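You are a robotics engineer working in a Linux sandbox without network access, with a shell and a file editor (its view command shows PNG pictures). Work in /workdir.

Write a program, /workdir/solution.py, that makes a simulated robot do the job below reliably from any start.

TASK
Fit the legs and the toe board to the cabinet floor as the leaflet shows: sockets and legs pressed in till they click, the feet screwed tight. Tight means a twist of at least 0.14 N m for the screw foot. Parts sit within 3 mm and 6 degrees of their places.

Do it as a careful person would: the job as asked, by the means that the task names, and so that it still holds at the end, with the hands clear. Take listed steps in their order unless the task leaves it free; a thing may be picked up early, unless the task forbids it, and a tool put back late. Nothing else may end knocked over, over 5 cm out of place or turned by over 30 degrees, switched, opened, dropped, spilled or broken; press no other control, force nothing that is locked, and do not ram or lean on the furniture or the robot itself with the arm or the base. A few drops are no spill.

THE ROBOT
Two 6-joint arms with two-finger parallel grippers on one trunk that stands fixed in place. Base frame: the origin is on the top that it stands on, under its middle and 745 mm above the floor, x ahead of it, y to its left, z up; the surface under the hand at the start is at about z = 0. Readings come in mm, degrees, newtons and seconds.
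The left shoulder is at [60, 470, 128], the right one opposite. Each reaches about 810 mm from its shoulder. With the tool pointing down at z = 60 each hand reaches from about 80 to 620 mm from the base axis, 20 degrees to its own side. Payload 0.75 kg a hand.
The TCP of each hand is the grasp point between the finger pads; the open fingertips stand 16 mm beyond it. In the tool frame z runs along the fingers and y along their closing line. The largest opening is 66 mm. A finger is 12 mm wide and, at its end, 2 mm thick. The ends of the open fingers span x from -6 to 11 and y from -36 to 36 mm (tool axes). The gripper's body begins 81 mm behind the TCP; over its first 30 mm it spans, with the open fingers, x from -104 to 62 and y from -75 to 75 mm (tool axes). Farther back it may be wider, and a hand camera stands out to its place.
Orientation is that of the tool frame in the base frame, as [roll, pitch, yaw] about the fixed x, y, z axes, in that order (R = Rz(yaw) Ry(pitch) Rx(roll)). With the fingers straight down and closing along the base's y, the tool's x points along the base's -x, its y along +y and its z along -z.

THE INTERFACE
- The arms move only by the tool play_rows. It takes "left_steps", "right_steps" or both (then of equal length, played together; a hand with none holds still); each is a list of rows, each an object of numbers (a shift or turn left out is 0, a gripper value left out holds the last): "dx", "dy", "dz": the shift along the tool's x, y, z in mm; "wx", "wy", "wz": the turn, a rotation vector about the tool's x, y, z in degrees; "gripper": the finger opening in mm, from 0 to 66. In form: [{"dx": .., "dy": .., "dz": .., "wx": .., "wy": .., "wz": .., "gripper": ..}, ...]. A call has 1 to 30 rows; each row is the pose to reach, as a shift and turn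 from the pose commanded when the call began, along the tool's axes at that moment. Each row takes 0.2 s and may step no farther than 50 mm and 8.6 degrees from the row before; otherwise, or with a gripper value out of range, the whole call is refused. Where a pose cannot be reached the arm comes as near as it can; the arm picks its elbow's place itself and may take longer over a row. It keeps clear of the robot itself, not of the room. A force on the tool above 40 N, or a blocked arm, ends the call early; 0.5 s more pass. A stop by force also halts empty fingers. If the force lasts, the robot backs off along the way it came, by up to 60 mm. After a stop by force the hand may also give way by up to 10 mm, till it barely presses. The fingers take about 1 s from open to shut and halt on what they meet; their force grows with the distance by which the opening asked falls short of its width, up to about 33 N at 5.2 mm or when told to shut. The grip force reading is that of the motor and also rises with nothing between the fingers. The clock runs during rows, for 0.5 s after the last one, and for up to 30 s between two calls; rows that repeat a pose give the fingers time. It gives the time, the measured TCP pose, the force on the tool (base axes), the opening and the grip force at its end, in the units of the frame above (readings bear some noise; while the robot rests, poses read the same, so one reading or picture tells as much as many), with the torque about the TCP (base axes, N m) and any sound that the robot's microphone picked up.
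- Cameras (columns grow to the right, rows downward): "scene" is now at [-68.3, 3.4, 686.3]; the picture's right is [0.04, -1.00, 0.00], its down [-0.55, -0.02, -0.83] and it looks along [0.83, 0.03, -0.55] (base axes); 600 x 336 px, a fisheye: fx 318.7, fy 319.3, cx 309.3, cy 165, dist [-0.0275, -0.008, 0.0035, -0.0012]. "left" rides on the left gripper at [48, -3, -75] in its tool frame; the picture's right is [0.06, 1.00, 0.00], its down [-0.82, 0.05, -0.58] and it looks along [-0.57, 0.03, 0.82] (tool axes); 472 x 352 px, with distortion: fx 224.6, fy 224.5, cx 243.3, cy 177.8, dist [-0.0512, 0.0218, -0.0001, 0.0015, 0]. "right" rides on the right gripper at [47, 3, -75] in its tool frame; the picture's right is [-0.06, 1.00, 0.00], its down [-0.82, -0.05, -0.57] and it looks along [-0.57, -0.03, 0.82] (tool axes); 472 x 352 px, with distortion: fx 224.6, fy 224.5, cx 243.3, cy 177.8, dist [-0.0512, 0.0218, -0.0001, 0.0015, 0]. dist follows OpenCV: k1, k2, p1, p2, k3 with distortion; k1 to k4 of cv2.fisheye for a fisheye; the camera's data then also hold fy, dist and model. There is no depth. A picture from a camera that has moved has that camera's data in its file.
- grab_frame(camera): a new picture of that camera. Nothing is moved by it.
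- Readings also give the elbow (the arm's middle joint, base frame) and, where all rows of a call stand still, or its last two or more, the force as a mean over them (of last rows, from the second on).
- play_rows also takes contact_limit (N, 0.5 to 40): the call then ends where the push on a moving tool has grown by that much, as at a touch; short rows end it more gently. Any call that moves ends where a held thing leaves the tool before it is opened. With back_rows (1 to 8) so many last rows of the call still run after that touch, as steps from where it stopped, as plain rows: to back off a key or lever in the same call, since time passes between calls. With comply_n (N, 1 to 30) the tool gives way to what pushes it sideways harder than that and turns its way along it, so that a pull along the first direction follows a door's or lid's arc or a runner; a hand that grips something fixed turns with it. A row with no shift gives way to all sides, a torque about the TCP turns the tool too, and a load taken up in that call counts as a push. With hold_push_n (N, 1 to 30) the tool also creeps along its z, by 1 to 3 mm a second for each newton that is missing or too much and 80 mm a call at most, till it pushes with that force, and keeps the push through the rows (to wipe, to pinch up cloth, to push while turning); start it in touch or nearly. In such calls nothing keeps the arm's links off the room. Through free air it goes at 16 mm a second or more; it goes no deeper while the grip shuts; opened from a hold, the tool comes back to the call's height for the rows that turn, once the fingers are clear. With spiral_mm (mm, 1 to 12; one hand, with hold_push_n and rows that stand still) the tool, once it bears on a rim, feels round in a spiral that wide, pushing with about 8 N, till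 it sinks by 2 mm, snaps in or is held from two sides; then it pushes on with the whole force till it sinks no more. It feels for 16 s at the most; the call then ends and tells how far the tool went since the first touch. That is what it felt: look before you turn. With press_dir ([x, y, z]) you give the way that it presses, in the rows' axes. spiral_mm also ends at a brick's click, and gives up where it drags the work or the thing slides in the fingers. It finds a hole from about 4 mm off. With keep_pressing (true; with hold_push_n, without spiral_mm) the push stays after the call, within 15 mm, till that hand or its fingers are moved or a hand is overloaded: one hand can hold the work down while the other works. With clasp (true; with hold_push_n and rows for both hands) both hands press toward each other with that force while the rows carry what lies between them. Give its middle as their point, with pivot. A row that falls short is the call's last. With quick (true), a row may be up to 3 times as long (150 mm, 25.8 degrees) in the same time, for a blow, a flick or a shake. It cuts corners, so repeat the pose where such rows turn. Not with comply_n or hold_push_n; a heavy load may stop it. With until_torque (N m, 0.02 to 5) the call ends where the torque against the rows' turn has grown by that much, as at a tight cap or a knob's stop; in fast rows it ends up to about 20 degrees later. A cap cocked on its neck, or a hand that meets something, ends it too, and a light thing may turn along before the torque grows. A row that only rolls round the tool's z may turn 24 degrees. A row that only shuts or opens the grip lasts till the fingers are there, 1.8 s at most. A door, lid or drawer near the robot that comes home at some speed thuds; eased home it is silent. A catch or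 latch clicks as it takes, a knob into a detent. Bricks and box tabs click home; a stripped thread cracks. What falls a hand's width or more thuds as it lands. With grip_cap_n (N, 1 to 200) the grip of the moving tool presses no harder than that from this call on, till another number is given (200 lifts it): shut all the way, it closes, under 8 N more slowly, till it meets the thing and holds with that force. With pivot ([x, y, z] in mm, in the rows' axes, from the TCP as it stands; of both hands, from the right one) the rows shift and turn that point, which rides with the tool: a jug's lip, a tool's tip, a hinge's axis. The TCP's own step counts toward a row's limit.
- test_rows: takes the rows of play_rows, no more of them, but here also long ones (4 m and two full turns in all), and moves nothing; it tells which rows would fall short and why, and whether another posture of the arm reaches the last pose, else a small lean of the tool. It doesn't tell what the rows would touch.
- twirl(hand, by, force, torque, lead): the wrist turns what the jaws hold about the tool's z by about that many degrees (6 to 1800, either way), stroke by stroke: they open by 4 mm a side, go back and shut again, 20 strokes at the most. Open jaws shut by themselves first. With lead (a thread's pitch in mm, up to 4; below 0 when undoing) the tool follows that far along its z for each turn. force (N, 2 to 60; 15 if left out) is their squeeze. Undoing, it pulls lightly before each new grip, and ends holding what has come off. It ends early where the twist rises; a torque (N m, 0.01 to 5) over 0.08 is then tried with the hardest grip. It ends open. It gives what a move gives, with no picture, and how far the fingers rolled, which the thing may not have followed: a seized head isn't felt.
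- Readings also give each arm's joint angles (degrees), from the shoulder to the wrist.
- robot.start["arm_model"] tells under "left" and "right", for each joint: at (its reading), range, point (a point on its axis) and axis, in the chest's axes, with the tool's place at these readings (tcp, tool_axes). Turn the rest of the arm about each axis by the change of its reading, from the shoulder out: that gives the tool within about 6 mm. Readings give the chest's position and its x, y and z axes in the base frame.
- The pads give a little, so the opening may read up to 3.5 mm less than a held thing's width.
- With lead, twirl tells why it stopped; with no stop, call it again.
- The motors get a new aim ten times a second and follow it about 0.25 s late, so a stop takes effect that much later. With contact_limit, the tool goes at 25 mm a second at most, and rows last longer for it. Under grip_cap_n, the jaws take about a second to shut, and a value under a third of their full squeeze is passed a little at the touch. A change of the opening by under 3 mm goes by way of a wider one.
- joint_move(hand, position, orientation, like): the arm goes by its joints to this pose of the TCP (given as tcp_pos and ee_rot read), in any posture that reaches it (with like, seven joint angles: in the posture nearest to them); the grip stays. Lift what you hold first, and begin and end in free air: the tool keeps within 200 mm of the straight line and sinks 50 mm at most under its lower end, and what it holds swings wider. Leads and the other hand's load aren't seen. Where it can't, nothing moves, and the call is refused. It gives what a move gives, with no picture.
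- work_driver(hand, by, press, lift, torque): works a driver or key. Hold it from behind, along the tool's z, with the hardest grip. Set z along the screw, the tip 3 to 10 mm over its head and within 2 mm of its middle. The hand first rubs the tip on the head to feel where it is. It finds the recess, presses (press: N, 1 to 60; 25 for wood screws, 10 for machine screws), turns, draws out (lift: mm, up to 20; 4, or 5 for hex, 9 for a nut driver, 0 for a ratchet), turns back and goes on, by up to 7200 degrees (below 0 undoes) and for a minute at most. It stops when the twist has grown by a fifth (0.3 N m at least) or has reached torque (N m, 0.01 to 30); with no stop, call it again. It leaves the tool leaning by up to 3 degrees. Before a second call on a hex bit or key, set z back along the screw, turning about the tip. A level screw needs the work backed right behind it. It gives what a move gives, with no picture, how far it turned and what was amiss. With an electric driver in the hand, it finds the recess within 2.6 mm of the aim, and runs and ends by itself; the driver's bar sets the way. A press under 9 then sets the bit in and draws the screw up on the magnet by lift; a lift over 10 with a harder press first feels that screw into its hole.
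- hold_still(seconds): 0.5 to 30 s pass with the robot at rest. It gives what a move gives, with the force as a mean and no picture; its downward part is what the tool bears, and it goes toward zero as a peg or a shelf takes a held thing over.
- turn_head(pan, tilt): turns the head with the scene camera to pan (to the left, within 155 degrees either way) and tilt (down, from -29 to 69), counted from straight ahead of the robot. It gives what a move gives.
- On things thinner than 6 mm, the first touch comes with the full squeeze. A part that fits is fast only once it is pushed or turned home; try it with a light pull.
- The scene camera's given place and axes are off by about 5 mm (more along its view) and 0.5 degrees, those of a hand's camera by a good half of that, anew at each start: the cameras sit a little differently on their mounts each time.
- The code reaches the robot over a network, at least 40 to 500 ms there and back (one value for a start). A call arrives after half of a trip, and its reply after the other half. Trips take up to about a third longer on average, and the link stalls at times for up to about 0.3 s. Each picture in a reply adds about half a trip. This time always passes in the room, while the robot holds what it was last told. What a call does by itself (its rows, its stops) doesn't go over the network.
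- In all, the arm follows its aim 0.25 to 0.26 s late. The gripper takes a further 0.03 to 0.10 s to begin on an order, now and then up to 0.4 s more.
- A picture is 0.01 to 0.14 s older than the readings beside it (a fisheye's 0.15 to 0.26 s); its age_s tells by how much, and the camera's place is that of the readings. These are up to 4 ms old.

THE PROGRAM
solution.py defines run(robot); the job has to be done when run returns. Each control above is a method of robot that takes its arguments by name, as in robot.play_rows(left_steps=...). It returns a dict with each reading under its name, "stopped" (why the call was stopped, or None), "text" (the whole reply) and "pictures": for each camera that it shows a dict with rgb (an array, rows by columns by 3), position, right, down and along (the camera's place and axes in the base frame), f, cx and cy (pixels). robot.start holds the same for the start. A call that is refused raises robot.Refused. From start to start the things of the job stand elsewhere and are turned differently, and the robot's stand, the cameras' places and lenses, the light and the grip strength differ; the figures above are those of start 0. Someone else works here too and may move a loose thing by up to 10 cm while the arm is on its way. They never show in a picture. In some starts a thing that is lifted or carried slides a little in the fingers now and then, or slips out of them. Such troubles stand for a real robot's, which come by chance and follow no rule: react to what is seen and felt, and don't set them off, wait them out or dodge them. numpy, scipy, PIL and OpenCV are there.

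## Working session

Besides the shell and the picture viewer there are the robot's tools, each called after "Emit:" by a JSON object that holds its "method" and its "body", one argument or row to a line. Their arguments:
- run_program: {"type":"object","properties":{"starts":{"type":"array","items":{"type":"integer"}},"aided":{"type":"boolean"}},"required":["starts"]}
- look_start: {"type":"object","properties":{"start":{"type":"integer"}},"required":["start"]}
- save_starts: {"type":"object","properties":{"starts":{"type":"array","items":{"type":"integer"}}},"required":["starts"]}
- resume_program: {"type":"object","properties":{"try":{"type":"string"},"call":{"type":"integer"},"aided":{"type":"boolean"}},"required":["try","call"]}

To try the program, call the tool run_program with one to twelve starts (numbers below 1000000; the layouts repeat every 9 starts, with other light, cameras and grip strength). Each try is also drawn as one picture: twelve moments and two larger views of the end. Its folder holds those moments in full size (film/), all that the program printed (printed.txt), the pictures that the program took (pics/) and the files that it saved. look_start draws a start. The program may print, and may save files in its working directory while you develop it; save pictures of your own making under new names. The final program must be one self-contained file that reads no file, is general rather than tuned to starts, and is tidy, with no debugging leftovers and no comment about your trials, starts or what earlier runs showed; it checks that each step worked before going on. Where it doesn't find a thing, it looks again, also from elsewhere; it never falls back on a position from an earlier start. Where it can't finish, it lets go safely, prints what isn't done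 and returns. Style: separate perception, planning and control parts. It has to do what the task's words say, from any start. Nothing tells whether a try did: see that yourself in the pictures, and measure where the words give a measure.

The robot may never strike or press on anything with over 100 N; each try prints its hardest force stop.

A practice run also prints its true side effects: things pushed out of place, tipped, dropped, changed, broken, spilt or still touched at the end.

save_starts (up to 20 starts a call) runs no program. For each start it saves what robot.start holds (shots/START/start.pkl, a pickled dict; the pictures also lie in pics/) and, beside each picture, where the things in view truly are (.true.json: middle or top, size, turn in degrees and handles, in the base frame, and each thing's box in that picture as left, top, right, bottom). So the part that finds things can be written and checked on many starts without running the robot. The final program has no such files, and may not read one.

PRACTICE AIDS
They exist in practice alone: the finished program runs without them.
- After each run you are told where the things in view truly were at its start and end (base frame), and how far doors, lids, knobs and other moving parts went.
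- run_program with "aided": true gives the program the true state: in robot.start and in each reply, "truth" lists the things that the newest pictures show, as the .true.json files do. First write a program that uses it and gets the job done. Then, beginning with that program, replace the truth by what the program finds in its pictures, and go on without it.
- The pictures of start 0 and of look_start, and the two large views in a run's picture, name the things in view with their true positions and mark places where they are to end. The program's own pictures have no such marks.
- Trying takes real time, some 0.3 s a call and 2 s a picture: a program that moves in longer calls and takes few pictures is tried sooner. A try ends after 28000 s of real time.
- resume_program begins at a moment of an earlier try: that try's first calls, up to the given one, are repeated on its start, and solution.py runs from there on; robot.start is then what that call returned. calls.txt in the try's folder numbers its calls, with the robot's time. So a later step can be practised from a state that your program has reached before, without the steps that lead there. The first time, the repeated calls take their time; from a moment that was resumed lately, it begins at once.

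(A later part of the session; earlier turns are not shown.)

```bash
cd /workdir; ls; ls runs; wc -l src/*.py dev/*.py; for s in 0 1 2; do echo "=== $s"; cat runs/010_start$s/printed.txt | cut -c1-260 | tail -150; done
```

```text
dev
m.png
m2.png
mk.sh
pics
runs
shots
solution.py
src
start0
tools_montage.py
002_start1
003_start0
004_start0
005_start0
005_start3
006_start0
006_start5
006_start7
007_start0
008_start0
009_start0
010_start0
010_start1
010_start2
010_start3
010_start4
010_start6
   93 src/a_geom.py
  139 src/b_shapes.py
  224 src/c_view.py
   95 src/d_kit.py
   95 src/f_kin.py
  143 src/h_arm.py
   69 dev/ba.py
   21 dev/base.py
   24 dev/cam.py
   22 dev/e1.py
   44 dev/e2.py
   64 dev/fing.py
   59 dev/harness.py
   31 dev/kin.py
    6 dev/lib.py
   63 dev/model.py
   10 dev/mont.py
   10 dev/plot.py
   13 dev/t1.py
   28 dev/t10.py
   24 dev/t2.py
   22 dev/t3.py
   48 dev/t4.py
   27 dev/t5.py
   20 dev/t6.py
   12 dev/t7.py
    8 dev/t8.py
    8 dev/t9.py
    9 dev/v1.py
    6 dev/v2.py
   13 dev/v3.py
   36 dev/x1.py
   17 dev/x2.py
   25 dev/x3.py
  105 dev/x4.py
  118 dev/xlib.py
 1751 total
=== 0
/workdir/runs/010_start0 0
right servo [ 1.5  -1.7   2.7   0.28 -0.04 -0.15] fit [ 1.89 -1.06 -4.43 -1.3  -1.41  0.4 ] [  0.81 716.  ]
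  mount [ 1.22 -3.27  1.99  0.09  0.03 -0.01]
right servo [ 0.3   0.22  3.13  0.17 -0.07 -0.12] fit [ 0.5   2.52  0.17 -0.17  0.05  0.  ] [   0.81 1034.  ]
right servo [ 0.92  0.2   0.87  0.12 -0.28  0.25] fit [ 1.93  0.15  0.43 -0.14 -0.08 -0.13] [  0.78 441.  ]
right servo [ 2.14  0.5   4.55  0.56 -0.29 -0.12] fit [ 0.02  0.68 -0.03  0.05  0.07 -0.  ] [  0.83 307.  ]
  mount [ 0.58 -2.46  3.96  0.09 -0.02  0.18]
   [16] pre socket [ 550.32 -150.1    26.4 ] lean [-0. -0.] [  0.69 104.  ] ([550.0, -150.0, 33.0], [14.0, 51.0], 90.0, 0)
settle (1, array([ 0.17, -0.47, -0.54]))
grip 40.8 32.9 [ 0.29  1.08 -0.68  0.35 -0.31  0.2 ]
   [20] held [-0.2   0.35 -0.24  0.66 -0.15 -0.47] sup [ 0.59 95.  ] [  0.66 291.  ] at [ 551.09 -149.2    25.4 ] lean [-0.62  0.35] ([550.0, -149.0, 33.0], [14.0, 51.0], 90.0, 0)
lifted 40.8 [ 1.8  0.8 -6. ] []
   [22] held [-0.19  0.12 -1.02 -0.62 -1.3   0.27] sup [  0.65 114.  ] [  0.59 322.  ] at [ 551.27 -149.92   57.28] lean [-1.39 -0.58] ([551.0, -150.0, 64.0], [45.0, 82.0], 90.0, 0)
   [26] held [-0.01 -0.13  0.09  0.22  0.07 -0.26] sup [  0.66 116.  ] [  0.78 348.  ] at [474.32 -31.75  55.25] lean [-0.43 -0.09] ([474.0, -32.0, 62.0], [43.0, 81.0], 103.0, 1)
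  enter (0, 0) settle 4 [-0.79  0.97  1.09] -> [0.14 0.02 9.19] [-3.3 -2.3  6.7] []
    press 6 [0.62 0.15 5.84] [-5.7 -5.7 12.9] 40.8 []
    press 12 [0.8  0.47 5.23] [ 0.3 -0.6 17.6] 40.8 []
    press 18 [ 0.26 -0.41  1.12] [ 4.2  4.3 19. ] 40.8 ['heard: snap']
    press 24 [-0.09 -0.52  0.65] [-1.  -0.8 23.4] 40.8 []
   [37] held [-0.48  0.05 -0.32 -0.1  -1.06 -0.07] sup [  0.69 116.  ] [  0.85 275.  ] at [475.08 -35.25  30.97] lean [-1.42 -0.87] ([475.0, -35.0, 37.0], [19.0, 56.0], 103.0, 0)
  released [ 0.28  1.    1.19  0.26 -0.02 -0.  ] []
   [41] after socket [474.93 -35.28  31.89] lean [-1.93 -1.88] [  0.7 109. ] ([476.0, -35.0, 38.0], [19.0, 56.0], 103.0, 0)
left servo [ 1.79  0.91  1.79 -0.2  -0.56  0.26] fit [-3.36 -1.02 -0.38 -3.04  2.09  0.56] [  0.82 806.  ]
  mount [ 1.01 -0.79  1.64  0.07  0.04 -0.06]
left servo [1.48 1.09 0.81 0.15 0.06 0.  ] fit [ 1.66 -0.31 -0.37 -0.42  0.29 -0.07] [  0.82 701.  ]
left servo [ 0.02  0.48  0.58 -0.18 -0.33  0.3 ] fit [ 0.62 -0.88 -0.36 -0.01 -0.1   0.05] [  0.87 400.  ]
left servo [-0.51 -2.69  2.72 -0.06  0.04 -0.09] fit [ 0.34  0.36 -1.17  0.14 -0.06  0.12] [  0.78 486.  ]
  mount [ 0.94 -0.72  1.59  0.08  0.13 -0.03]
   [59] pre leg [402.25 279.94  11.57] lean [-0.  0.] [  0.59 131.  ] ([403.0, 280.0, 46.0], [12.0, 80.0], 90.0, 0)
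settle (1, array([0.19, 0.27, 0.06]))
grip 31.3 32.9 [-0.41 -0.49 -0.24 -0.08 -0.27 -0.09]
   [63] held [ 0.2   0.2  -0.19 -0.39  1.22  0.28] sup [  0.56 129.  ] [  0.66 580.  ] at [401.95 280.02  10.68] lean [ 0.57 -0.94] ([403.0, 279.0, 46.0], [12.0, 80.0], 90.0, 0)
lifted 31.3 [-1.5  0.8 -6.7] []
   [65] held [-2.14 -0.26  2.56 -0.12 -1.    0.07] sup [  0.6 130. ] [  0.74 686.  ] at [404.39 278.8   40.  ] lean [-0.13 -0.46] ([403.0, 280.0, 76.0], [42.0, 110.0], 90.0, 0)
   [69] held [ 0.24  0.53 -0.3   0.06  0.04 -0.16] sup [  0.56 144.  ] [  0.71 580.  ] at [474.83 -34.24  64.34] lean [-0.04 -0.13] ([476.0, -35.0, 38.0], [19.0, 56.0], 103.0, 0)
  enter (0, 0) settle 0 [0.42 0.76 0.11] -> [ 0.73 -0.76 18.76] [-1.2  1.2  4.3] []
   [72] held [ 1.48 -0.25 -1.67  0.14  0.72 -0.23] sup [  0.54 121.  ] [  0.68 515.  ] at [474.37 -34.18  51.4 ] lean [ 0.39 -0.23] ([474.0, -34.0, 87.0], [53.0, 122.0], 68.0, 0)
    press 3 [ 0.87 -0.48 -0.14] [ 2.6 -2.1  6.7] 31.3 ['heard: snap']
    press 8 [ 1.09 -0.75 -0.21] [ 1.4 -1.6  7.8] 31.3 []
   [75] held [ 0.82 -0.18 -0.97  0.1   0.94 -0.13] sup [  0.5 109. ] [  0.65 487.  ] at [475.29 -35.06  32.36] lean [ 0.55 -0.43] ([475.0, -35.0, 38.0], [19.0, 56.0], 103.0, 0)
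  released [ 0.56  0.13  0.46  0.13 -0.18  0.  ] []
   [79] after leg [475.47 -34.11  31.7 ] lean [-0.01 -1.22] [  0.69 116.  ] ([475.0, -34.0, 38.0], [19.0, 56.0], 103.0, 0)
CHECKPOINT 79 
   [83] pre foot [401.59 357.82  34.56] lean [-0.  0.] [  0.79 119.  ] ([403.0, 358.0, 32.0], [15.0, 48.0], 90.0, 0)
settle (1, array([-0.62, -0.74,  0.5 ]))
grip 45.6 32.7 [ 0.21  0.59 -0.81  0.17  0.12  0.18]
   [87] held [-0.41  0.66 -0.03  0.23 -0.71 -0.25] sup [ 0.72 91.  ] [  0.69 342.  ] at [400.78 358.12  34.25] lean [-0.5   0.15] ([403.0, 358.0, 32.0], [15.0, 48.0], 90.0, 0)
lifted 45.6 [ 1.3  0.5 -5.3] []
   [89] held [-1.05  0.2   1.75  0.23 -0.04 -0.36] sup [  0.75 117.  ] [  0.72 331.  ] at [402.11 358.42  69.09] lean [-0.58  0.76] ([402.0, 358.0, 67.0], [50.0, 83.0], 90.0, 0)
   [93] held [ 0.59 -0.23 -1.06 -0.85  0.12  0.63] sup [  0.61 114.  ] [  0.75 520.  ] at [475.2  -36.03 131.19] lean [-0.45 -1.22] ([475.0, -36.0, 129.0], [112.0, 146.0], 62.0, 1)
  enter (0, 0) settle 0 [-0.32  0.44 -0.65] -> [-0.3  -0.06 12.63] [-4.9  9.9  0.9] []
  foot down [ 0.06 -0.95 12.55] [ 2.  -5.8 12.9]
   [97] held [ 0.34  0.15 -0.49 -0.18  0.6   0.07] sup [  0.66 101.  ] [  0.7 531. ] at [474.33 -35.31 113.27] lean [-0.18 -0.61] ([475.0, -35.0, 111.0], [94.0, 128.0], 62.0, 1)
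CHECKPOINT 97 
stroke 0 [474.85 -35.78 113.9 ] 45.6 [-0.13, -0.23, 0.11] [-12.   10.9  -1.1] []
stroke 1 [474.83 -36.36 115.68] 46.2 [-0.04, -0.21, 0.11] [-11.1  10.5   0.3] []
   [103] held [ 2.97  0.04  0.99  0.05 -0.1  -0.1 ] sup [  0.83 102.  ] [  0.65 542.  ] at [474.55 -34.2  112.59] lean [-0.11  0.24] ([475.0, -35.0, 110.0], [94.0, 127.0], -37.0, 0)
stroke 2 [474.78 -36.6  118.  ] 46.2 [-0.07, -0.22, 0.13] [-10.7  10.6   0.1] []
stroke 3 [474.88 -36.09 119.88] 45.9 [-0.03, -0.22, 0.15] [-9.9  9.1  0. ] []
   [112] held [ 0.83  0.94  0.21  0.39  0.02 -0.39] sup [  0.11 107.  ] [  0.52 565.  ] at [476.   -35.16 118.83] lean [0.29 0.37] ([475.0, -35.0, 109.0], [93.0, 126.0], -138.0, 0)
stroke 4 [475.01 -35.84 120.84] 45.9 [-0.04, -0.23, 0.08] [-11.   11.1   0.5] []
stroke 5 [476.25 -35.53 124.49] 0.0 [-0.12, -0.21, 0.1] [-9.4  9.7 -0.2] []
   [121] held [-0.97 -1.06 -0.33 -0.2   0.2   0.11] sup [ 0.16 41.  ] [  0.53 553.  ] at [475.26 -36.26 124.92] lean [-0.69 -0.03] ([474.0, -35.0, 109.0], [92.0, 126.0], 172.0, 0)
stroke 6 [475.77 -35.69 124.61] 0.0 [-0.05, -0.21, 0.08] [-10.5   9.3  -1.6] []
stroke 7 [475.59 -35.23 124.78] 0.0 [-0.06, -0.2, 0.11] [-10.7  11.   -2.8] []
   [130] held [-1.33 -0.08 -0.13 -0.01 -0.04 -0.04] sup [ 0.2 40. ] [  0.56 556.  ] at [475.94 -35.88 125.16] lean [0.05 0.01] ([475.0, -35.0, 109.0], [92.0, 126.0], 172.0, 0)
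stroke 8 [475.7  -35.3  124.29] 0.0 [-0.08, -0.18, 0.1] [-11.2  10.4  -1.5] []
stroke 9 [475.12 -35.53 124.28] 0.0 [-0.07, -0.18, 0.1] [-11.    9.9  -1.7] []
   [139] held [-1.09 -0.16 -0.51  0.16  0.41 -0.3 ] sup [ 0.19 41.  ] [  0.56 555.  ] at [475.15 -36.   125.14] lean [ 0.25 -0.33] ([475.0, -35.0, 109.0], [92.0, 126.0], 172.0, 0)
stroke 10 [476.01 -34.32 124.53] 0.0 [-0.09, -0.21, 0.13] [-10.1  11.   -1.6] []
stroke 11 [476.17 -35.09 124.49] 0.0 [-0.07, -0.22, 0.11] [-12.1  10.4  -2. ] []
   [148] held [-1.06 -0.57 -0.57 -0.37  0.13  0.21] sup [ 0.16 42.  ] [  0.54 554.  ] at [475.86 -35.82 125.04] lean [-0.41 -0.25] ([475.0, -35.0, 109.0], [92.0, 126.0], 172.0, 0)
stroke 12 [475.62 -35.32 124.58] 0.0 [-0.11, -0.18, 0.12] [-11.1  10.1  -2.1] []
stroke 13 [475.87 -35.17 124.53] 0.0 [-0.03, -0.22, 0.06] [-11.6  11.   -2.2] []
   [157] held [-1.13 -0.29 -0.33 -0.01  0.14 -0.04] sup [ 0.17 42.  ] [  0.56 557.  ] at [476.03 -35.79 125.06] lean [-0.3  -0.23] ([475.0, -35.0, 109.0], [92.0, 126.0], 172.0, 0)
stroke 14 [475.83 -34.13 124.33] 0.0 [-0.09, -0.18, 0.08] [-10.9  10.1  -1.1] []
stroke 15 [476.18 -35.54 124.24] 0.0 [-0.08, -0.22, 0.13] [-10.7   9.5  -1.9] []
   [166] held [-0.75 -0.47 -0.21  0.23  0.07 -0.27] sup [ 0.2 41. ] [  0.57 552.  ] at [475.82 -36.02 124.7 ] lean [ 0.2  -0.01] ([475.0, -35.0, 109.0], [92.0, 125.0], 171.0, 0)
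stroke 16 [475.39 -35.65 124.6 ] 0.0 [-0.08, -0.2, 0.1] [-10.9  11.8  -1.7] []
stroke 17 [475.48 -35.64 124.29] 0.7 [-0.06, -0.22, 0.09] [-11.9  11.   -1.7] []
   [175] held [-0.82  0.12 -0.16 -0.02  0.11 -0.07] sup [ 0.15 40.  ] [  0.56 551.  ] at [475.88 -36.13 124.73] lean [-0.07 -0.06] ([475.0, -35.0, 109.0], [92.0, 125.0], 171.0, 0)
stroke 18 [475.26 -34.81 124.73] 0.0 [-0.08, -0.19, 0.1] [-10.4  10.2  -1.6] []
stroke 19 [475.3  -35.25 124.51] 0.7 [-0.08, -0.22, 0.09] [-12.   11.9  -2.1] []
   [184] held [-0.98 -0.17 -0.67  0.22  0.24 -0.33] sup [ 0.18 41.  ] [  0.56 555.  ] at [475.32 -35.63 125.1 ] lean [ 0.18 -0.15] ([475.0, -35.0, 109.0], [92.0, 125.0], 171.0, 0)
stroke 20 [475.31 -35.92 124.44] 0.7 [-0.08, -0.2, 0.11] [-11.5  10.5  -2.3] []
stroke 21 [475.89 -35.3  124.68] 0.0 [-0.1, -0.2, 0.06] [-10.2  10.9  -1.6] []
   [193] held [-1.13 -0.3  -0.28 -0.28 -0.07  0.15] sup [ 0.16 42.  ] [  0.56 558.  ] at [475.92 -36.04 125.06] lean [-0.47 -0.05] ([475.0, -35.0, 109.0], [92.0, 126.0], 171.0, 0)
stroke 22 [475.95 -35.43 124.46] 0.0 [-0.04, -0.19, 0.08] [-11.  11.  -2.] []
stroke 23 [476.32 -35.69 124.51] 0.0 [-0.05, -0.21, 0.1] [-11.   10.6  -2.4] []
   [202] held [-0.93 -0.77 -0.32 -0.24 -0.07  0.08] sup [ 0.2 41. ] [  0.57 547.  ] at [475.91 -36.33 124.86] lean [-0.47 -0.06] ([475.0, -35.0, 109.0], [92.0, 126.0], 170.0, 0)
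=== 1
/workdir/runs/010_start1 1
right servo [ 0.29 -0.01  1.69  0.22  0.04 -0.05] fit [ 0.63 -0.72 -3.07 -1.73 -0.24  1.79] [  0.84 707.  ]
  mount [ 0.51  0.35  1.25  0.06  0.03 -0.16]
right servo [-0.11 -0.01  1.48  0.23  0.05 -0.14] fit [ 0.25 -0.25  0.09 -0.31 -0.14 -0.04] [   0.81 1042.  ]
right servo [ 0.89  0.83  1.47  0.04 -0.1   0.18] fit [ 1.48  0.54 -0.02 -0.09 -0.18 -0.13] [  0.79 432.  ]
right servo [-0.29 -0.09  0.5  -0.05  0.19 -0.14] fit [ 0.21  0.39 -0.04  0.01  0.05 -0.02] [  0.83 313.  ]
  mount [ 0.01  0.65  2.24  0.09  0.19 -0.18]
   [16] pre socket [ 550.15 -150.07   26.34] lean [-0. -0.] [  0.72 111.  ] ([550.0, -150.0, 33.0], [14.0, 51.0], 90.0, 0)
settle (1, array([-0.47,  0.12,  0.6 ]))
grip 40.7 32.8 [ 0.88 -0.29 -0.77  0.22 -0.41 -0.24]
   [20] held [-0.05 -0.44  0.64  0.79 -1.24 -0.44] sup [  0.58 101.  ] [  0.65 299.  ] at [ 551.5  -150.4    25.99] lean [-1.57 -0.  ] ([551.0, -150.0, 33.0], [14.0, 51.0], 90.0, 0)
lifted 40.7 [ 0.8  0.6 -5.8] []
   [22] held [-0.05  0.07 -0.21 -0.1  -0.27  0.06] sup [  0.64 113.  ] [  0.6 324. ] at [ 550.83 -149.88   54.88] lean [-1.55 -0.16] ([550.0, -150.0, 61.0], [43.0, 80.0], 90.0, 0)
   [26] held [-0.   -0.07  0.04 -0.01 -0.02 -0.  ] sup [  0.68 112.  ] [  0.81 380.  ] at [475.63 -32.03  54.47] lean [-0.11 -0.29] ([476.0, -32.0, 61.0], [42.0, 80.0], 103.0, 1)
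  enter (0, 0) settle 4 [0.75 2.66 2.  ] -> [ 0.86 -0.77  8.5 ] [ 0.3 -0.5  8.4] []
   [33] held [ 0.06  0.01 -0.12  0.05  0.05  0.  ] sup [  0.69 113.  ] [  0.83 294.  ] at [475.38 -34.99  38.74] lean [-0.28 -0.02] ([476.0, -35.0, 45.0], [26.0, 64.0], 103.0, 1)
  released [-0.11  0.41  0.39  0.19  0.05 -0.  ] []
   [37] after socket [475.3  -35.03  39.5 ] lean [-0.87 -1.11] [  0.7 111. ] ([476.0, -35.0, 45.0], [26.0, 64.0], 103.0, 1)
left servo [ 0.3  -0.1   1.3  -0.39 -0.46  0.06] fit [-2.46  6.21 -0.61 -0.42  2.55  0.58] [  0.83 822.  ]
  mount [ 3.24  0.32  0.48 -0.04  0.06 -0.03]
left servo [ 1.   -0.76  1.57 -0.26 -0.23 -0.11] fit [-1.68 -2.45  0.52 -0.12  0.4  -0.05] [  0.87 805.  ]
left servo [ 0.46 -0.14  0.27  0.01 -0.18  0.01] fit [ 0.52 -0.53  0.11 -0.07 -0.05  0.01] [  0.9 404. ]
left servo [-0.22 -1.22  2.14 -0.1  -0.46 -0.1 ] fit [-0.49 -0.19 -1.22  0.07  0.03  0.04] [  0.85 493.  ]
  mount [ 3.19  0.22  0.42 -0.1   0.12 -0.04]
   [55] pre socket [475.51 -34.87  38.83] lean [-0.85  2.01] [  0.63 114.  ] ([476.0, -35.0, 45.0], [26.0, 64.0], 103.0, 1)
settle (1, array([-0.37, -0.13, -0.78]))
grip 41.1 33.1 [ 0.39 -0.1   0.26 -0.24 -0.38  0.05]
   [59] held [-0.28 -0.02 -0.68  0.99  2.42 -0.86] sup [ 0.66 91.  ] [  0.7 287. ] at [475.15 -34.21  38.54] lean [1.37 1.15] ([476.0, -35.0, 45.0], [25.0, 65.0], 104.0, 2)
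lifted 41.1 [ 1.4 -1.7 -6.4] []
   [61] held [ 0.13 -0.3  -0.05  0.46 -0.14 -0.49] sup [  0.73 123.  ] [  0.76 403.  ] at [474.95 -33.75  66.73] lean [2.01 1.48] ([476.0, -34.0, 73.0], [53.0, 93.0], 104.0, 2)
   [65] held [ 0.02  0.01  0.02  0.02  0.22 -0.1 ] sup [  0.73 121.  ] [  0.78 287.  ] at [474.84 174.97  51.18] lean [ 0.21 -0.04] ([476.0, 175.0, 57.0], [39.0, 76.0], 119.0, 1)
  enter (0, 0) settle 0 [-0.18 -0.08 -1.08] -> [ 0.31 -1.78  9.44] [-1.9 -1.   5. ] []
    press 6 [ 0.31 -2.67  6.06] [-5.3  0.6 11.5] 40.3 []
    press 12 [-0.01 -2.92  5.35] [ 0.5 -3.1 10.3] 40.3 []
    press 18 [-2.65 -1.55  1.02] [ 3.4 -4.6  9.3] 40.3 ['heard: snap']
    press 24 [-2.68 -1.44  0.96] [-0.8 -4.2 13.9] 40.3 []
   [72] held [-1.01  0.13 -1.8  -1.29 -1.33  1.27] sup [  0.75 117.  ] [  0.62 261.  ] at [472.27 174.02  32.76] lean [-1.87 -0.01] ([474.0, 175.0, 39.0], [19.0, 59.0], 123.0, 3)
  released [ 0.24  0.09  0.36 -0.04 -0.04 -0.01] []
   [76] after socket [474.18 175.07  32.16] lean [-3.8   0.69] [  0.58 112.  ] ([475.0, 175.0, 38.0], [19.0, 58.0], 124.0, 2)
   [80] pre leg [403.22 279.77  11.72] lean [0. 0.] [  0.5 136. ] ([403.0, 280.0, 46.0], [12.0, 80.0], 90.0, 0)
settle (1, array([-0.2 , -0.15, -0.44]))
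grip 31.4 32.8 [ 0.61  0.37  0.12 -0.13 -0.07  0.28]
   [84] held [-0.19  0.58  1.85 -0.26 -0.47  0.01] sup [  0.6 113. ] [  0.56 547.  ] at [404.66 279.91   9.77] lean [-0.66  0.05] ([403.0, 281.0, 46.0], [12.0, 80.0], 90.0, 0)
lifted 31.4 [ 1.  -1.4 -6.4] []
   [86] held [ 0.26  0.25 -0.04 -0.2   0.2  -0.01] sup [  0.72 134.  ] [  0.66 666.  ] at [404.18 280.57  39.26] lean [-0.37 -0.29] ([403.0, 281.0, 76.0], [42.0, 110.0], 90.0, 0)
   [90] held [ 1.   -0.54 -0.53  0.43  0.59 -0.14] sup [  0.68 136.  ] [  0.81 616.  ] at [473.53 175.19  65.99] lean [ 0.73 -0.02] ([473.0, 176.0, 102.0], [68.0, 136.0], 84.0, 1)
  enter (0, 0) settle 1 [-0.05 -0.68 -0.82] -> [-0.64 -0.39 14.81] [ 1.1 -1.   3.8] []
   [94] held [ 1.86 -0.28 -0.85  0.28  1.24 -0.13] sup [  0.76 119.  ] [  0.8 560. ] at [472.58 175.65  48.2 ] lean [ 1.22 -0.56] ([474.0, 175.0, 84.0], [50.0, 118.0], 84.0, 0)
    press 3 [ 0.76 -1.02  0.  ] [ 5.7 -4.4 11.5] 31.4 ['heard: snap']
    press 8 [ 0.46 -0.85 -0.05] [ 7.6 -5.3 14.2] 31.4 []
   [97] held [ 1.93  0.13 -0.59 -0.15  2.24  0.06] sup [  0.76 117.  ] [  0.77 486.  ] at [474.37 175.49  33.06] lean [ 1.41 -1.18] ([475.0, 175.0, 38.0], [19.0, 57.0], 123.0, 1)
  released [ 0.62 -0.39  0.27 -0.17 -0.24  0.01] []
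   [101] after leg [473.86 175.99  33.22] lean [ 1.95 -1.65] [  0.57 105.  ] ([475.0, 175.0, 38.0], [19.0, 57.0], 123.0, 1)
CHECKPOINT 101 
   [105] pre foot [403.03 357.85  34.11] lean [0. 0.] [  0.62 110.  ] ([403.0, 358.0, 32.0], [15.0, 48.0], 90.0, 0)
settle (1, array([ 0.18, -0.61,  0.68]))
grip 45.5 33.2 [-0.38  0.04 -1.19  0.06 -0.21  0.05]
   [109] held [ 0.34  0.5  -1.94  0.1  -0.64  0.04] sup [  0.63 116.  ] [  0.68 474.  ] at [402.79 357.58  35.58] lean [-0.67  0.01] ([403.0, 358.0, 32.0], [15.0, 48.0], 90.0, 0)
lifted 45.5 [ 0.7  0.8 -7.2] []
   [111] held [-0.26  0.55  1.01 -1.42  0.32 -0.03] sup [  0.71 109.  ] [  0.77 578.  ] at [403.2  357.9   69.02] lean [-0.25 -1.23] ([403.0, 357.0, 66.0], [49.0, 82.0], 90.0, 0)
   [115] held [ 0.1  -0.42 -0.74  0.88 -0.47 -0.07] sup [  0.66 116.  ] [  0.79 749.  ] at [473.85 174.21 132.1 ] lean [0.14 0.83] ([474.0, 174.0, 128.0], [111.0, 145.0], 52.0, 1)
  enter (0, 0) settle 0 [-0.34 -0.72  1.55] -> [ 0.39  0.26 14.37] [-4.9  3.7  5.4] []
  foot down [ 1.17 -0.65 14.42] [ 5.4 -4.2 18.2]
   [119] held [ 0.25 -0.04 -0.23  0.23  1.18  0.  ] sup [  0.61 115.  ] [  0.79 702.  ] at [476.45 174.59 115.7 ] lean [ 0.5  -0.27] ([476.0, 174.0, 111.0], [94.0, 128.0], 53.0, 1)
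CHECKPOINT 119 
twirl 0 [475.73 173.77 166.52] 65.9 [-0.07, -0.25, 0.03] ['stopped: the force on the tool changed by as much as was asked; the commanded pose is now the measured one', 'fingers rolled: 151.0', 'strokes: 3']
   [122] seen foot [476.9  174.06 114.77] lean [ 0.63 -0.67] [  0.86 101.  ] ([477.0, 174.0, 110.0], [93.0, 127.0], -98.0, 1)
twirl 1 [474.15 174.18 169.73] 0.4 [-0.01, -0.09, 0.03] ['fingers rolled: 0.0', 'strokes: 0', 'stopped: the jaws are shut, and hold nothing']
   [124] seen foot [476.88 174.33 114.77] lean [ 0.28 -1.06] [ 0.88 59.  ] ([477.0, 174.0, 110.0], [93.0, 127.0], -98.0, 1)
twirl 2 [474.24 174.11 169.99] 0.4 [-0.06, -0.06, -0.04] ['fingers rolled: 0.0', 'strokes: 0', 'stopped: the jaws are shut, and hold nothing']
   [126] seen foot [476.9  174.32 114.79] lean [ 0.23 -1.26] [ 0.87 60.  ] ([477.0, 174.0, 110.0], [93.0, 127.0], -98.0, 1)
twirl 3 [474.28 174.08 170.19] 0.4 [0.0, -0.06, 0.04] ['fingers rolled: 0.0', 'strokes: 0', 'stopped: the jaws are shut, and hold nothing']
   [128] seen foot [476.9  174.29 114.8 ] lean [ 0.19 -1.34] [ 0.88 59.  ] ([477.0, 174.0, 110.0], [93.0, 127.0], -98.0, 1)
twirl 4 [474.29 174.04 170.35] 0.4 [-0.02, -0.06, 0.0] ['fingers rolled: 0.0', 'strokes: 0', 'stopped: the jaws are shut, and hold nothing']
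   [130] seen foot [476.89 174.26 114.7 ] lean [ 0.25 -1.34] [ 0.91 57.  ] ([477.0, 174.0, 110.0], [93.0, 127.0], -98.0, 1)
twirl 5 [474.33 174.05 170.6 ] 0.4 [-0.02, -0.06, 0.01] ['fingers rolled: 0.0', 'strokes: 0', 'stopped: the jaws are shut, and hold nothing']
   [132] seen foot [476.86 174.27 114.71] lean [ 0.2  -1.35] [ 0.93 57.  ] ([477.0, 174.0, 110.0], [93.0, 127.0], -98.0, 1)
twirl 6 [474.33 174.03 170.72] 0.4 [-0.03, -0.06, 0.01] ['fingers rolled: 0.0', 'strokes: 0', 'stopped: the jaws are shut, and hold nothing']
   [134] seen foot [476.9  174.26 114.77] lean [ 0.19 -1.42] [ 0.91 57.  ] ([477.0, 174.0, 110.0], [93.0, 127.0], -98.0, 1)
twirl 7 [474.26 174.03 170.84] 0.4 [0.03, -0.03, 0.0] ['fingers rolled: 0.0', 'strokes: 0', 'stopped: the jaws are shut, and hold nothing']
   [136] seen foot [476.86 174.26 114.79] lean [ 0.27 -1.44] [ 0.91 57.  ] ([477.0, 174.0, 110.0], [93.0, 127.0], -98.0, 1)
twirl 8 [474.26 174.02 170.96] 0.4 [-0.02, -0.04, -0.01] ['fingers rolled: 0.0', 'strokes: 0', 'stopped: the jaws are shut, and hold nothing']
   [138] seen foot [476.81 174.24 114.8 ] lean [ 0.33 -1.42] [ 0.91 57.  ] ([477.0, 174.0, 110.0], [93.0, 127.0], -98.0, 1)
twirl 9 [474.25 174.   170.96] 0.4 [0.0, -0.01, 0.01] ['fingers rolled: 0.0', 'strokes: 0', 'stopped: the jaws are shut, and hold nothing']
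   [140] seen foot [476.85 174.3  114.78] lean [ 0.46 -1.48] [ 0.91 57.  ] ([477.0, 174.0, 110.0], [93.0, 127.0], -98.0, 1)
twirl 10 [474.27 173.68 171.09] 0.4 [0.0, -0.01, -0.01] ['fingers rolled: 0.0', 'strokes: 0', 'stopped: the jaws are shut, and hold nothing']
   [142] seen foot [476.82 174.28 114.74] lean [ 0.38 -1.49] [ 0.89 57.  ] ([477.0, 174.0, 110.0], [93.0, 127.0], -98.0, 1)
twirl 11 [474.24 173.66 171.12] 0.4 [0.01, -0.03, 0.01] ['fingers rolled: 0.0', 'strokes: 0', 'stopped: the jaws are shut, and hold nothing']
   [144] seen foot [476.81 174.27 114.75] lean [ 0.34 -1.47] [ 0.89 57.  ] ([477.0, 174.0, 110.0], [93.0, 127.0], -98.0, 1)
twirl 12 [474.24 173.65 171.21] 0.4 [-0.02, -0.01, -0.04] ['fingers rolled: 0.0', 'strokes: 0', 'stopped: the jaws are shut, and hold nothing']
   [146] seen foot [476.8  174.26 114.7 ] lean [ 0.34 -1.47] [ 0.91 57.  ] ([477.0, 174.0, 110.0], [93.0, 127.0], -98.0, 1)
twirl 13 [474.21 173.64 171.22] 0.4 [-0.02, -0.05, 0.01] ['fingers rolled: 0.0', 'strokes: 0', 'stopped: the jaws are shut, and hold nothing']
   [148] seen foot [476.8  174.24 114.73] lean [ 0.38 -1.39] [ 0.91 57.  ] ([477.0, 174.0, 110.0], [93.0, 127.0], -98.0, 1)
=== 2
/workdir/runs/010_start2 2
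right servo [-1.5   1.3   0.2   0.   -0.    0.22] fit [-1.97  3.12 -0.96  4.21 -0.33 -3.95] [  0.83 711.  ]
  mount [ 0.33 -1.64  1.91  0.15 -0.01 -0.14]
right servo [ 0.44  0.22  2.29  0.04 -0.24 -0.06] fit [ 0.51  1.57  0.62 -0.08 -0.38 -0.15] [   0.83 1042.  ]
right servo [ 0.74  0.01  2.48  0.26 -0.29 -0.11] fit [ 0.71 -0.18  0.2  -0.31 -0.1   0.07] [  0.79 441.  ]
right servo [ 1.74  1.28  2.51 -0.02 -0.03 -0.11] fit [ 0.13 -0.12 -0.29 -0.03  0.01 -0.04] [  0.84 307.  ]
  mount [ 0.39 -1.61  2.01  0.2  -0.06 -0.17]
   [16] pre socket [ 635.3  -150.11   26.32] lean [ 0. -0.] [  0.47 107.  ] ([635.0, -150.0, 33.0], [14.0, 51.0], 90.0, 0)
settle (1, array([-0.2 ,  0.12, -0.05]))
grip 40.8 32.6 [-0.31  0.22 -1.47  0.38 -0.25 -0.26]
   [20] held [-0.03 -0.15 -1.92  0.1  -0.61 -0.18] sup [  0.8 119. ] [  0.67 257.  ] at [ 633.04 -150.08   26.36] lean [-0.54 -0.25] ([635.0, -149.0, 33.0], [14.0, 51.0], 90.0, 0)
lifted 40.8 [ 0.8  0.  -6. ] []
   [22] held [ 0.08  0.13 -0.21 -0.06  0.04  0.12] sup [  0.77 122.  ] [  0.66 320.  ] at [ 632.99 -149.37   56.09] lean [-0.33 -0.24] ([635.0, -149.0, 62.0], [44.0, 81.0], 90.0, 0)
   [26] held [-0.01  0.02  0.05 -0.17  0.01  0.19] sup [  0.74 123.  ] [  0.81 261.  ] at [605.07 -34.2   54.58] lean [-0.17 -0.2 ] ([606.0, -34.0, 61.0], [42.0, 79.0], 100.0, 0)
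  enter (0, 0) settle 1 [-0.28  0.08 -0.09] -> [ 0.97  0.01 11.64] [-5.3 -4.7  8.2] []
  enter (0, 0) settle 1 [ 0.64 -0.17 -1.12] -> [ 2.12  0.83 11.72] [2.6 1.7 8. ] []
  enter (0, 0) settle 0 [ 0.38  0.75 -0.97] -> [-0.09 -0.    8.62] [-6.7 -5.8  8.7] []
    press 6 [0.21 0.19 5.69] [-7.5 -6.6 13.3] 40.8 []
    press 12 [0.44 0.34 4.82] [-7.  -6.6 15.5] 40.8 []
    press 18 [ 0.53 -0.07  1.99] [-2.6 -2.9 20.9] 40.8 ['heard: snap']
    press 24 [-0.18 -0.75  0.54] [-3.1 -2.5 26.1] 40.8 []
   [39] held [ 0.01 -0.53 -0.99  0.33  0.29 -0.27] sup [  0.81 118.  ] [  0.77 197.  ] at [604.65 -36.31  31.28] lean [-0.21  0.42] ([606.0, -34.0, 38.0], [19.0, 56.0], 100.0, 1)
  released [-0.08  0.48  0.71  0.15 -0.12 -0.08] []
   [43] after socket [605.36 -34.66  31.18] lean [-1.49 -0.89] [  0.63 116.  ] ([606.0, -34.0, 38.0], [19.0, 56.0], 100.0, 0)
   [47] pre socket [ 550.1  -150.25   26.16] lean [-0. -0.] [  0.8 108. ] ([550.0, -150.0, 33.0], [14.0, 51.0], 90.0, 0)
settle (3, array([1.67, 1.74, 3.78]))
grip 49.6 32.9 [-1.89 -2.01 -4.02 -0.17  0.53 -0.24]
   [53] held [-1.18 -0.25 -0.46  0.13 -2.8   0.  ] sup [  0.63 123.  ] [  0.67 323.  ] at [ 551.18 -149.66   26.99] lean [-2.27 -1.31] ([551.0, -150.0, 33.0], [14.0, 52.0], 87.0, 0)
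lifted 49.6 [ 1.1  1.2 -5.6] []
   [55] held [-0.04 -0.1   0.31  0.23 -0.06 -0.07] sup [  0.65 120.  ] [  0.67 347.  ] at [ 551.07 -149.65   56.08] lean [-2.31 -1.16] ([551.0, -150.0, 62.0], [44.0, 81.0], 87.0, 0)
   [59] held [-0.01  0.03 -0.02 -0.1   0.08 -0.06] sup [  0.71 123.  ] [  0.8 455. ] at [475.09 -32.43  55.17] lean [-0.17 -0.37] ([476.0, -32.0, 61.0], [42.0, 81.0], 101.0, 2)
  enter (0, 0) settle 1 [-0.46 -0.35  0.05] -> [ 0.87 -0.19  8.69] [0.5 0.1 7.7] []
    press 6 [ 0.86 -0.36  5.4 ] [-0.4  0.8 17.2] 49.6 []
    press 12 [ 0.23 -1.18  0.85] [-1.7 -2.  16.7] 49.6 ['heard: snap']
    press 18 [ 0.45 -1.2   0.17] [-2.9 -4.2 22.5] 49.6 []
   [66] held [-0.26  0.01 -1.   -0.36 -2.09  0.15] sup [  0.69 123.  ] [  0.85 317.  ] at [475.05 -35.2   31.31] lean [-1.36 -1.82] ([476.0, -35.0, 37.0], [19.0, 56.0], 100.0, 0)
  released [ 0.62  0.57  0.44  0.17 -0.26  0.05] []
   [70] after socket [474.77 -35.23  31.84] lean [-1.58 -1.86] [  0.75 109.  ] ([475.0, -35.0, 38.0], [19.0, 56.0], 100.0, 0)
left servo [ 0.61  0.8   2.11 -0.04 -0.42  0.26] fit [-0.53 -2.64  0.2   0.02 -1.7  -3.62] [  0.85 821.  ]
  mount [ 0.71 -0.1  -0.35  0.   -0.03 -0.03]
left servo [-0.01 -0.83  2.61 -0.05 -0.17 -0.28] fit [ 0.23  0.52 -0.22 -0.28 -0.34 -0.05] [  0.85 706.  ]
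left servo [ 1.07 -0.03 -0.19 -0.05 -0.3   0.37] fit [ 0.68  0.59 -0.63  0.04 -0.16  0.12] [  0.88 391.  ]
left servo [-1.31 -1.44  3.08 -0.13 -0.04 -0.3 ] fit [-0.73 -0.46 -0.37  0.   -0.05 -0.02] [  0.85 476.  ]
  mount [ 0.82 -0.14 -0.32 -0.01 -0.12 -0.05]
   [88] pre leg [402.16 280.84  11.89] lean [-0.  0.] [ 0.52 32.  ] ([403.0, 280.0, 46.0], [12.0, 80.0], 90.0, 0)
settle (3, array([-1.29,  0.59,  1.17]))
grip 31.6 33.3 [ 2.14 -0.68 -1.01 -0.    1.1  -0.78]
   [94] held [-0.21  0.09  0.64  0.08 -0.89 -0.22] sup [ 0.89 63.  ] [  0.78 621.  ] at [402.96 280.35  11.29] lean [-0.45  0.42] ([403.0, 280.0, 46.0], [12.0, 80.0], 90.0, 0)
lifted 31.6 [ 1.4  2.3 -4.3] []
   [96] held [ 0.68 -0.31 -0.96 -0.1   0.36  0.  ] sup [ 0.82 59.  ] [  0.8 702. ] at [402.83 278.74  71.57] lean [-0.11  0.08] ([404.0, 278.0, 107.0], [73.0, 141.0], 90.0, 1)
Traceback (most recent call last):
  File "solution.py", line 844, in run
    main(rec)
    ~~~~^^^^^
  File "solution.py", line 1058, in main
    leg_to(robot, L, W, leg[0], FR, 56, ((1.5, 1.5), (-2, 2), (0, 0)), z=48)
    ~~~~~~^^^^^^^^^^^^^^^^^^^^^^^^^^^^^^^^^^^^^^^^^^^^^^^^^^^^^^^^^^^^^^^^^^
  File "solution.py", line 987, in leg_to
    H = pick(robot, a, W, l, z, tilt, opening=54); seat = hole + [0, 0, 3]; H = carry(robot, a, W, l, H, seat, 32)
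                                                                                ~~~~~^^^^^^^^^^^^^^^^^^^^^^^^^^^^^
  File "solution.py", line 971, in carry
    travel(a, over(a, H, seat + [0, 0, h], daz), z=190 if th.kind != 'socket' else 130)
    ~~~~~~^^^^^^^^^^^^^^^^^^^^^^^^^^^^^^^^^^^^^^^^^^^^^^^^^^^^^^^^^^^^^^^^^^^^^^^^^^^^^
  File "solution.py", line 923, in travel
    swing_to(a, B, rest=0, **k); a.glide(goal, 20, rest=2, **k)
                                 ~~~~~~~^^^^^^^^^^^^^^^^^^^^^^^
  File "solution.py", line 751, in glide
    return self.follow(self.straight(goal, stride), **options)
           ~~~~~~~~~~~^^^^^^^^^^^^^^^^^^^^^^^^^^^^^^^^^^^^^^^^
  File "solution.py", line 725, in follow
    done = self.send(self.paced(aims) + aims[-1:] * rest, grip)
  File "solution.py", line 709, in send
    self.take(self.robot.play_rows(**{self.hand + "_steps": rows}, **options))
              ~~~~~~~~~~~~~~~~~~~~^^^^^^^^^^^^^^^^^^^^^^^^^^^^^^^^^^^^^^^^^^^
  File "solution.py", line 803, in call
    r = f(**k)
Refused: row 1 steps farther than a row can; nothing moved
```

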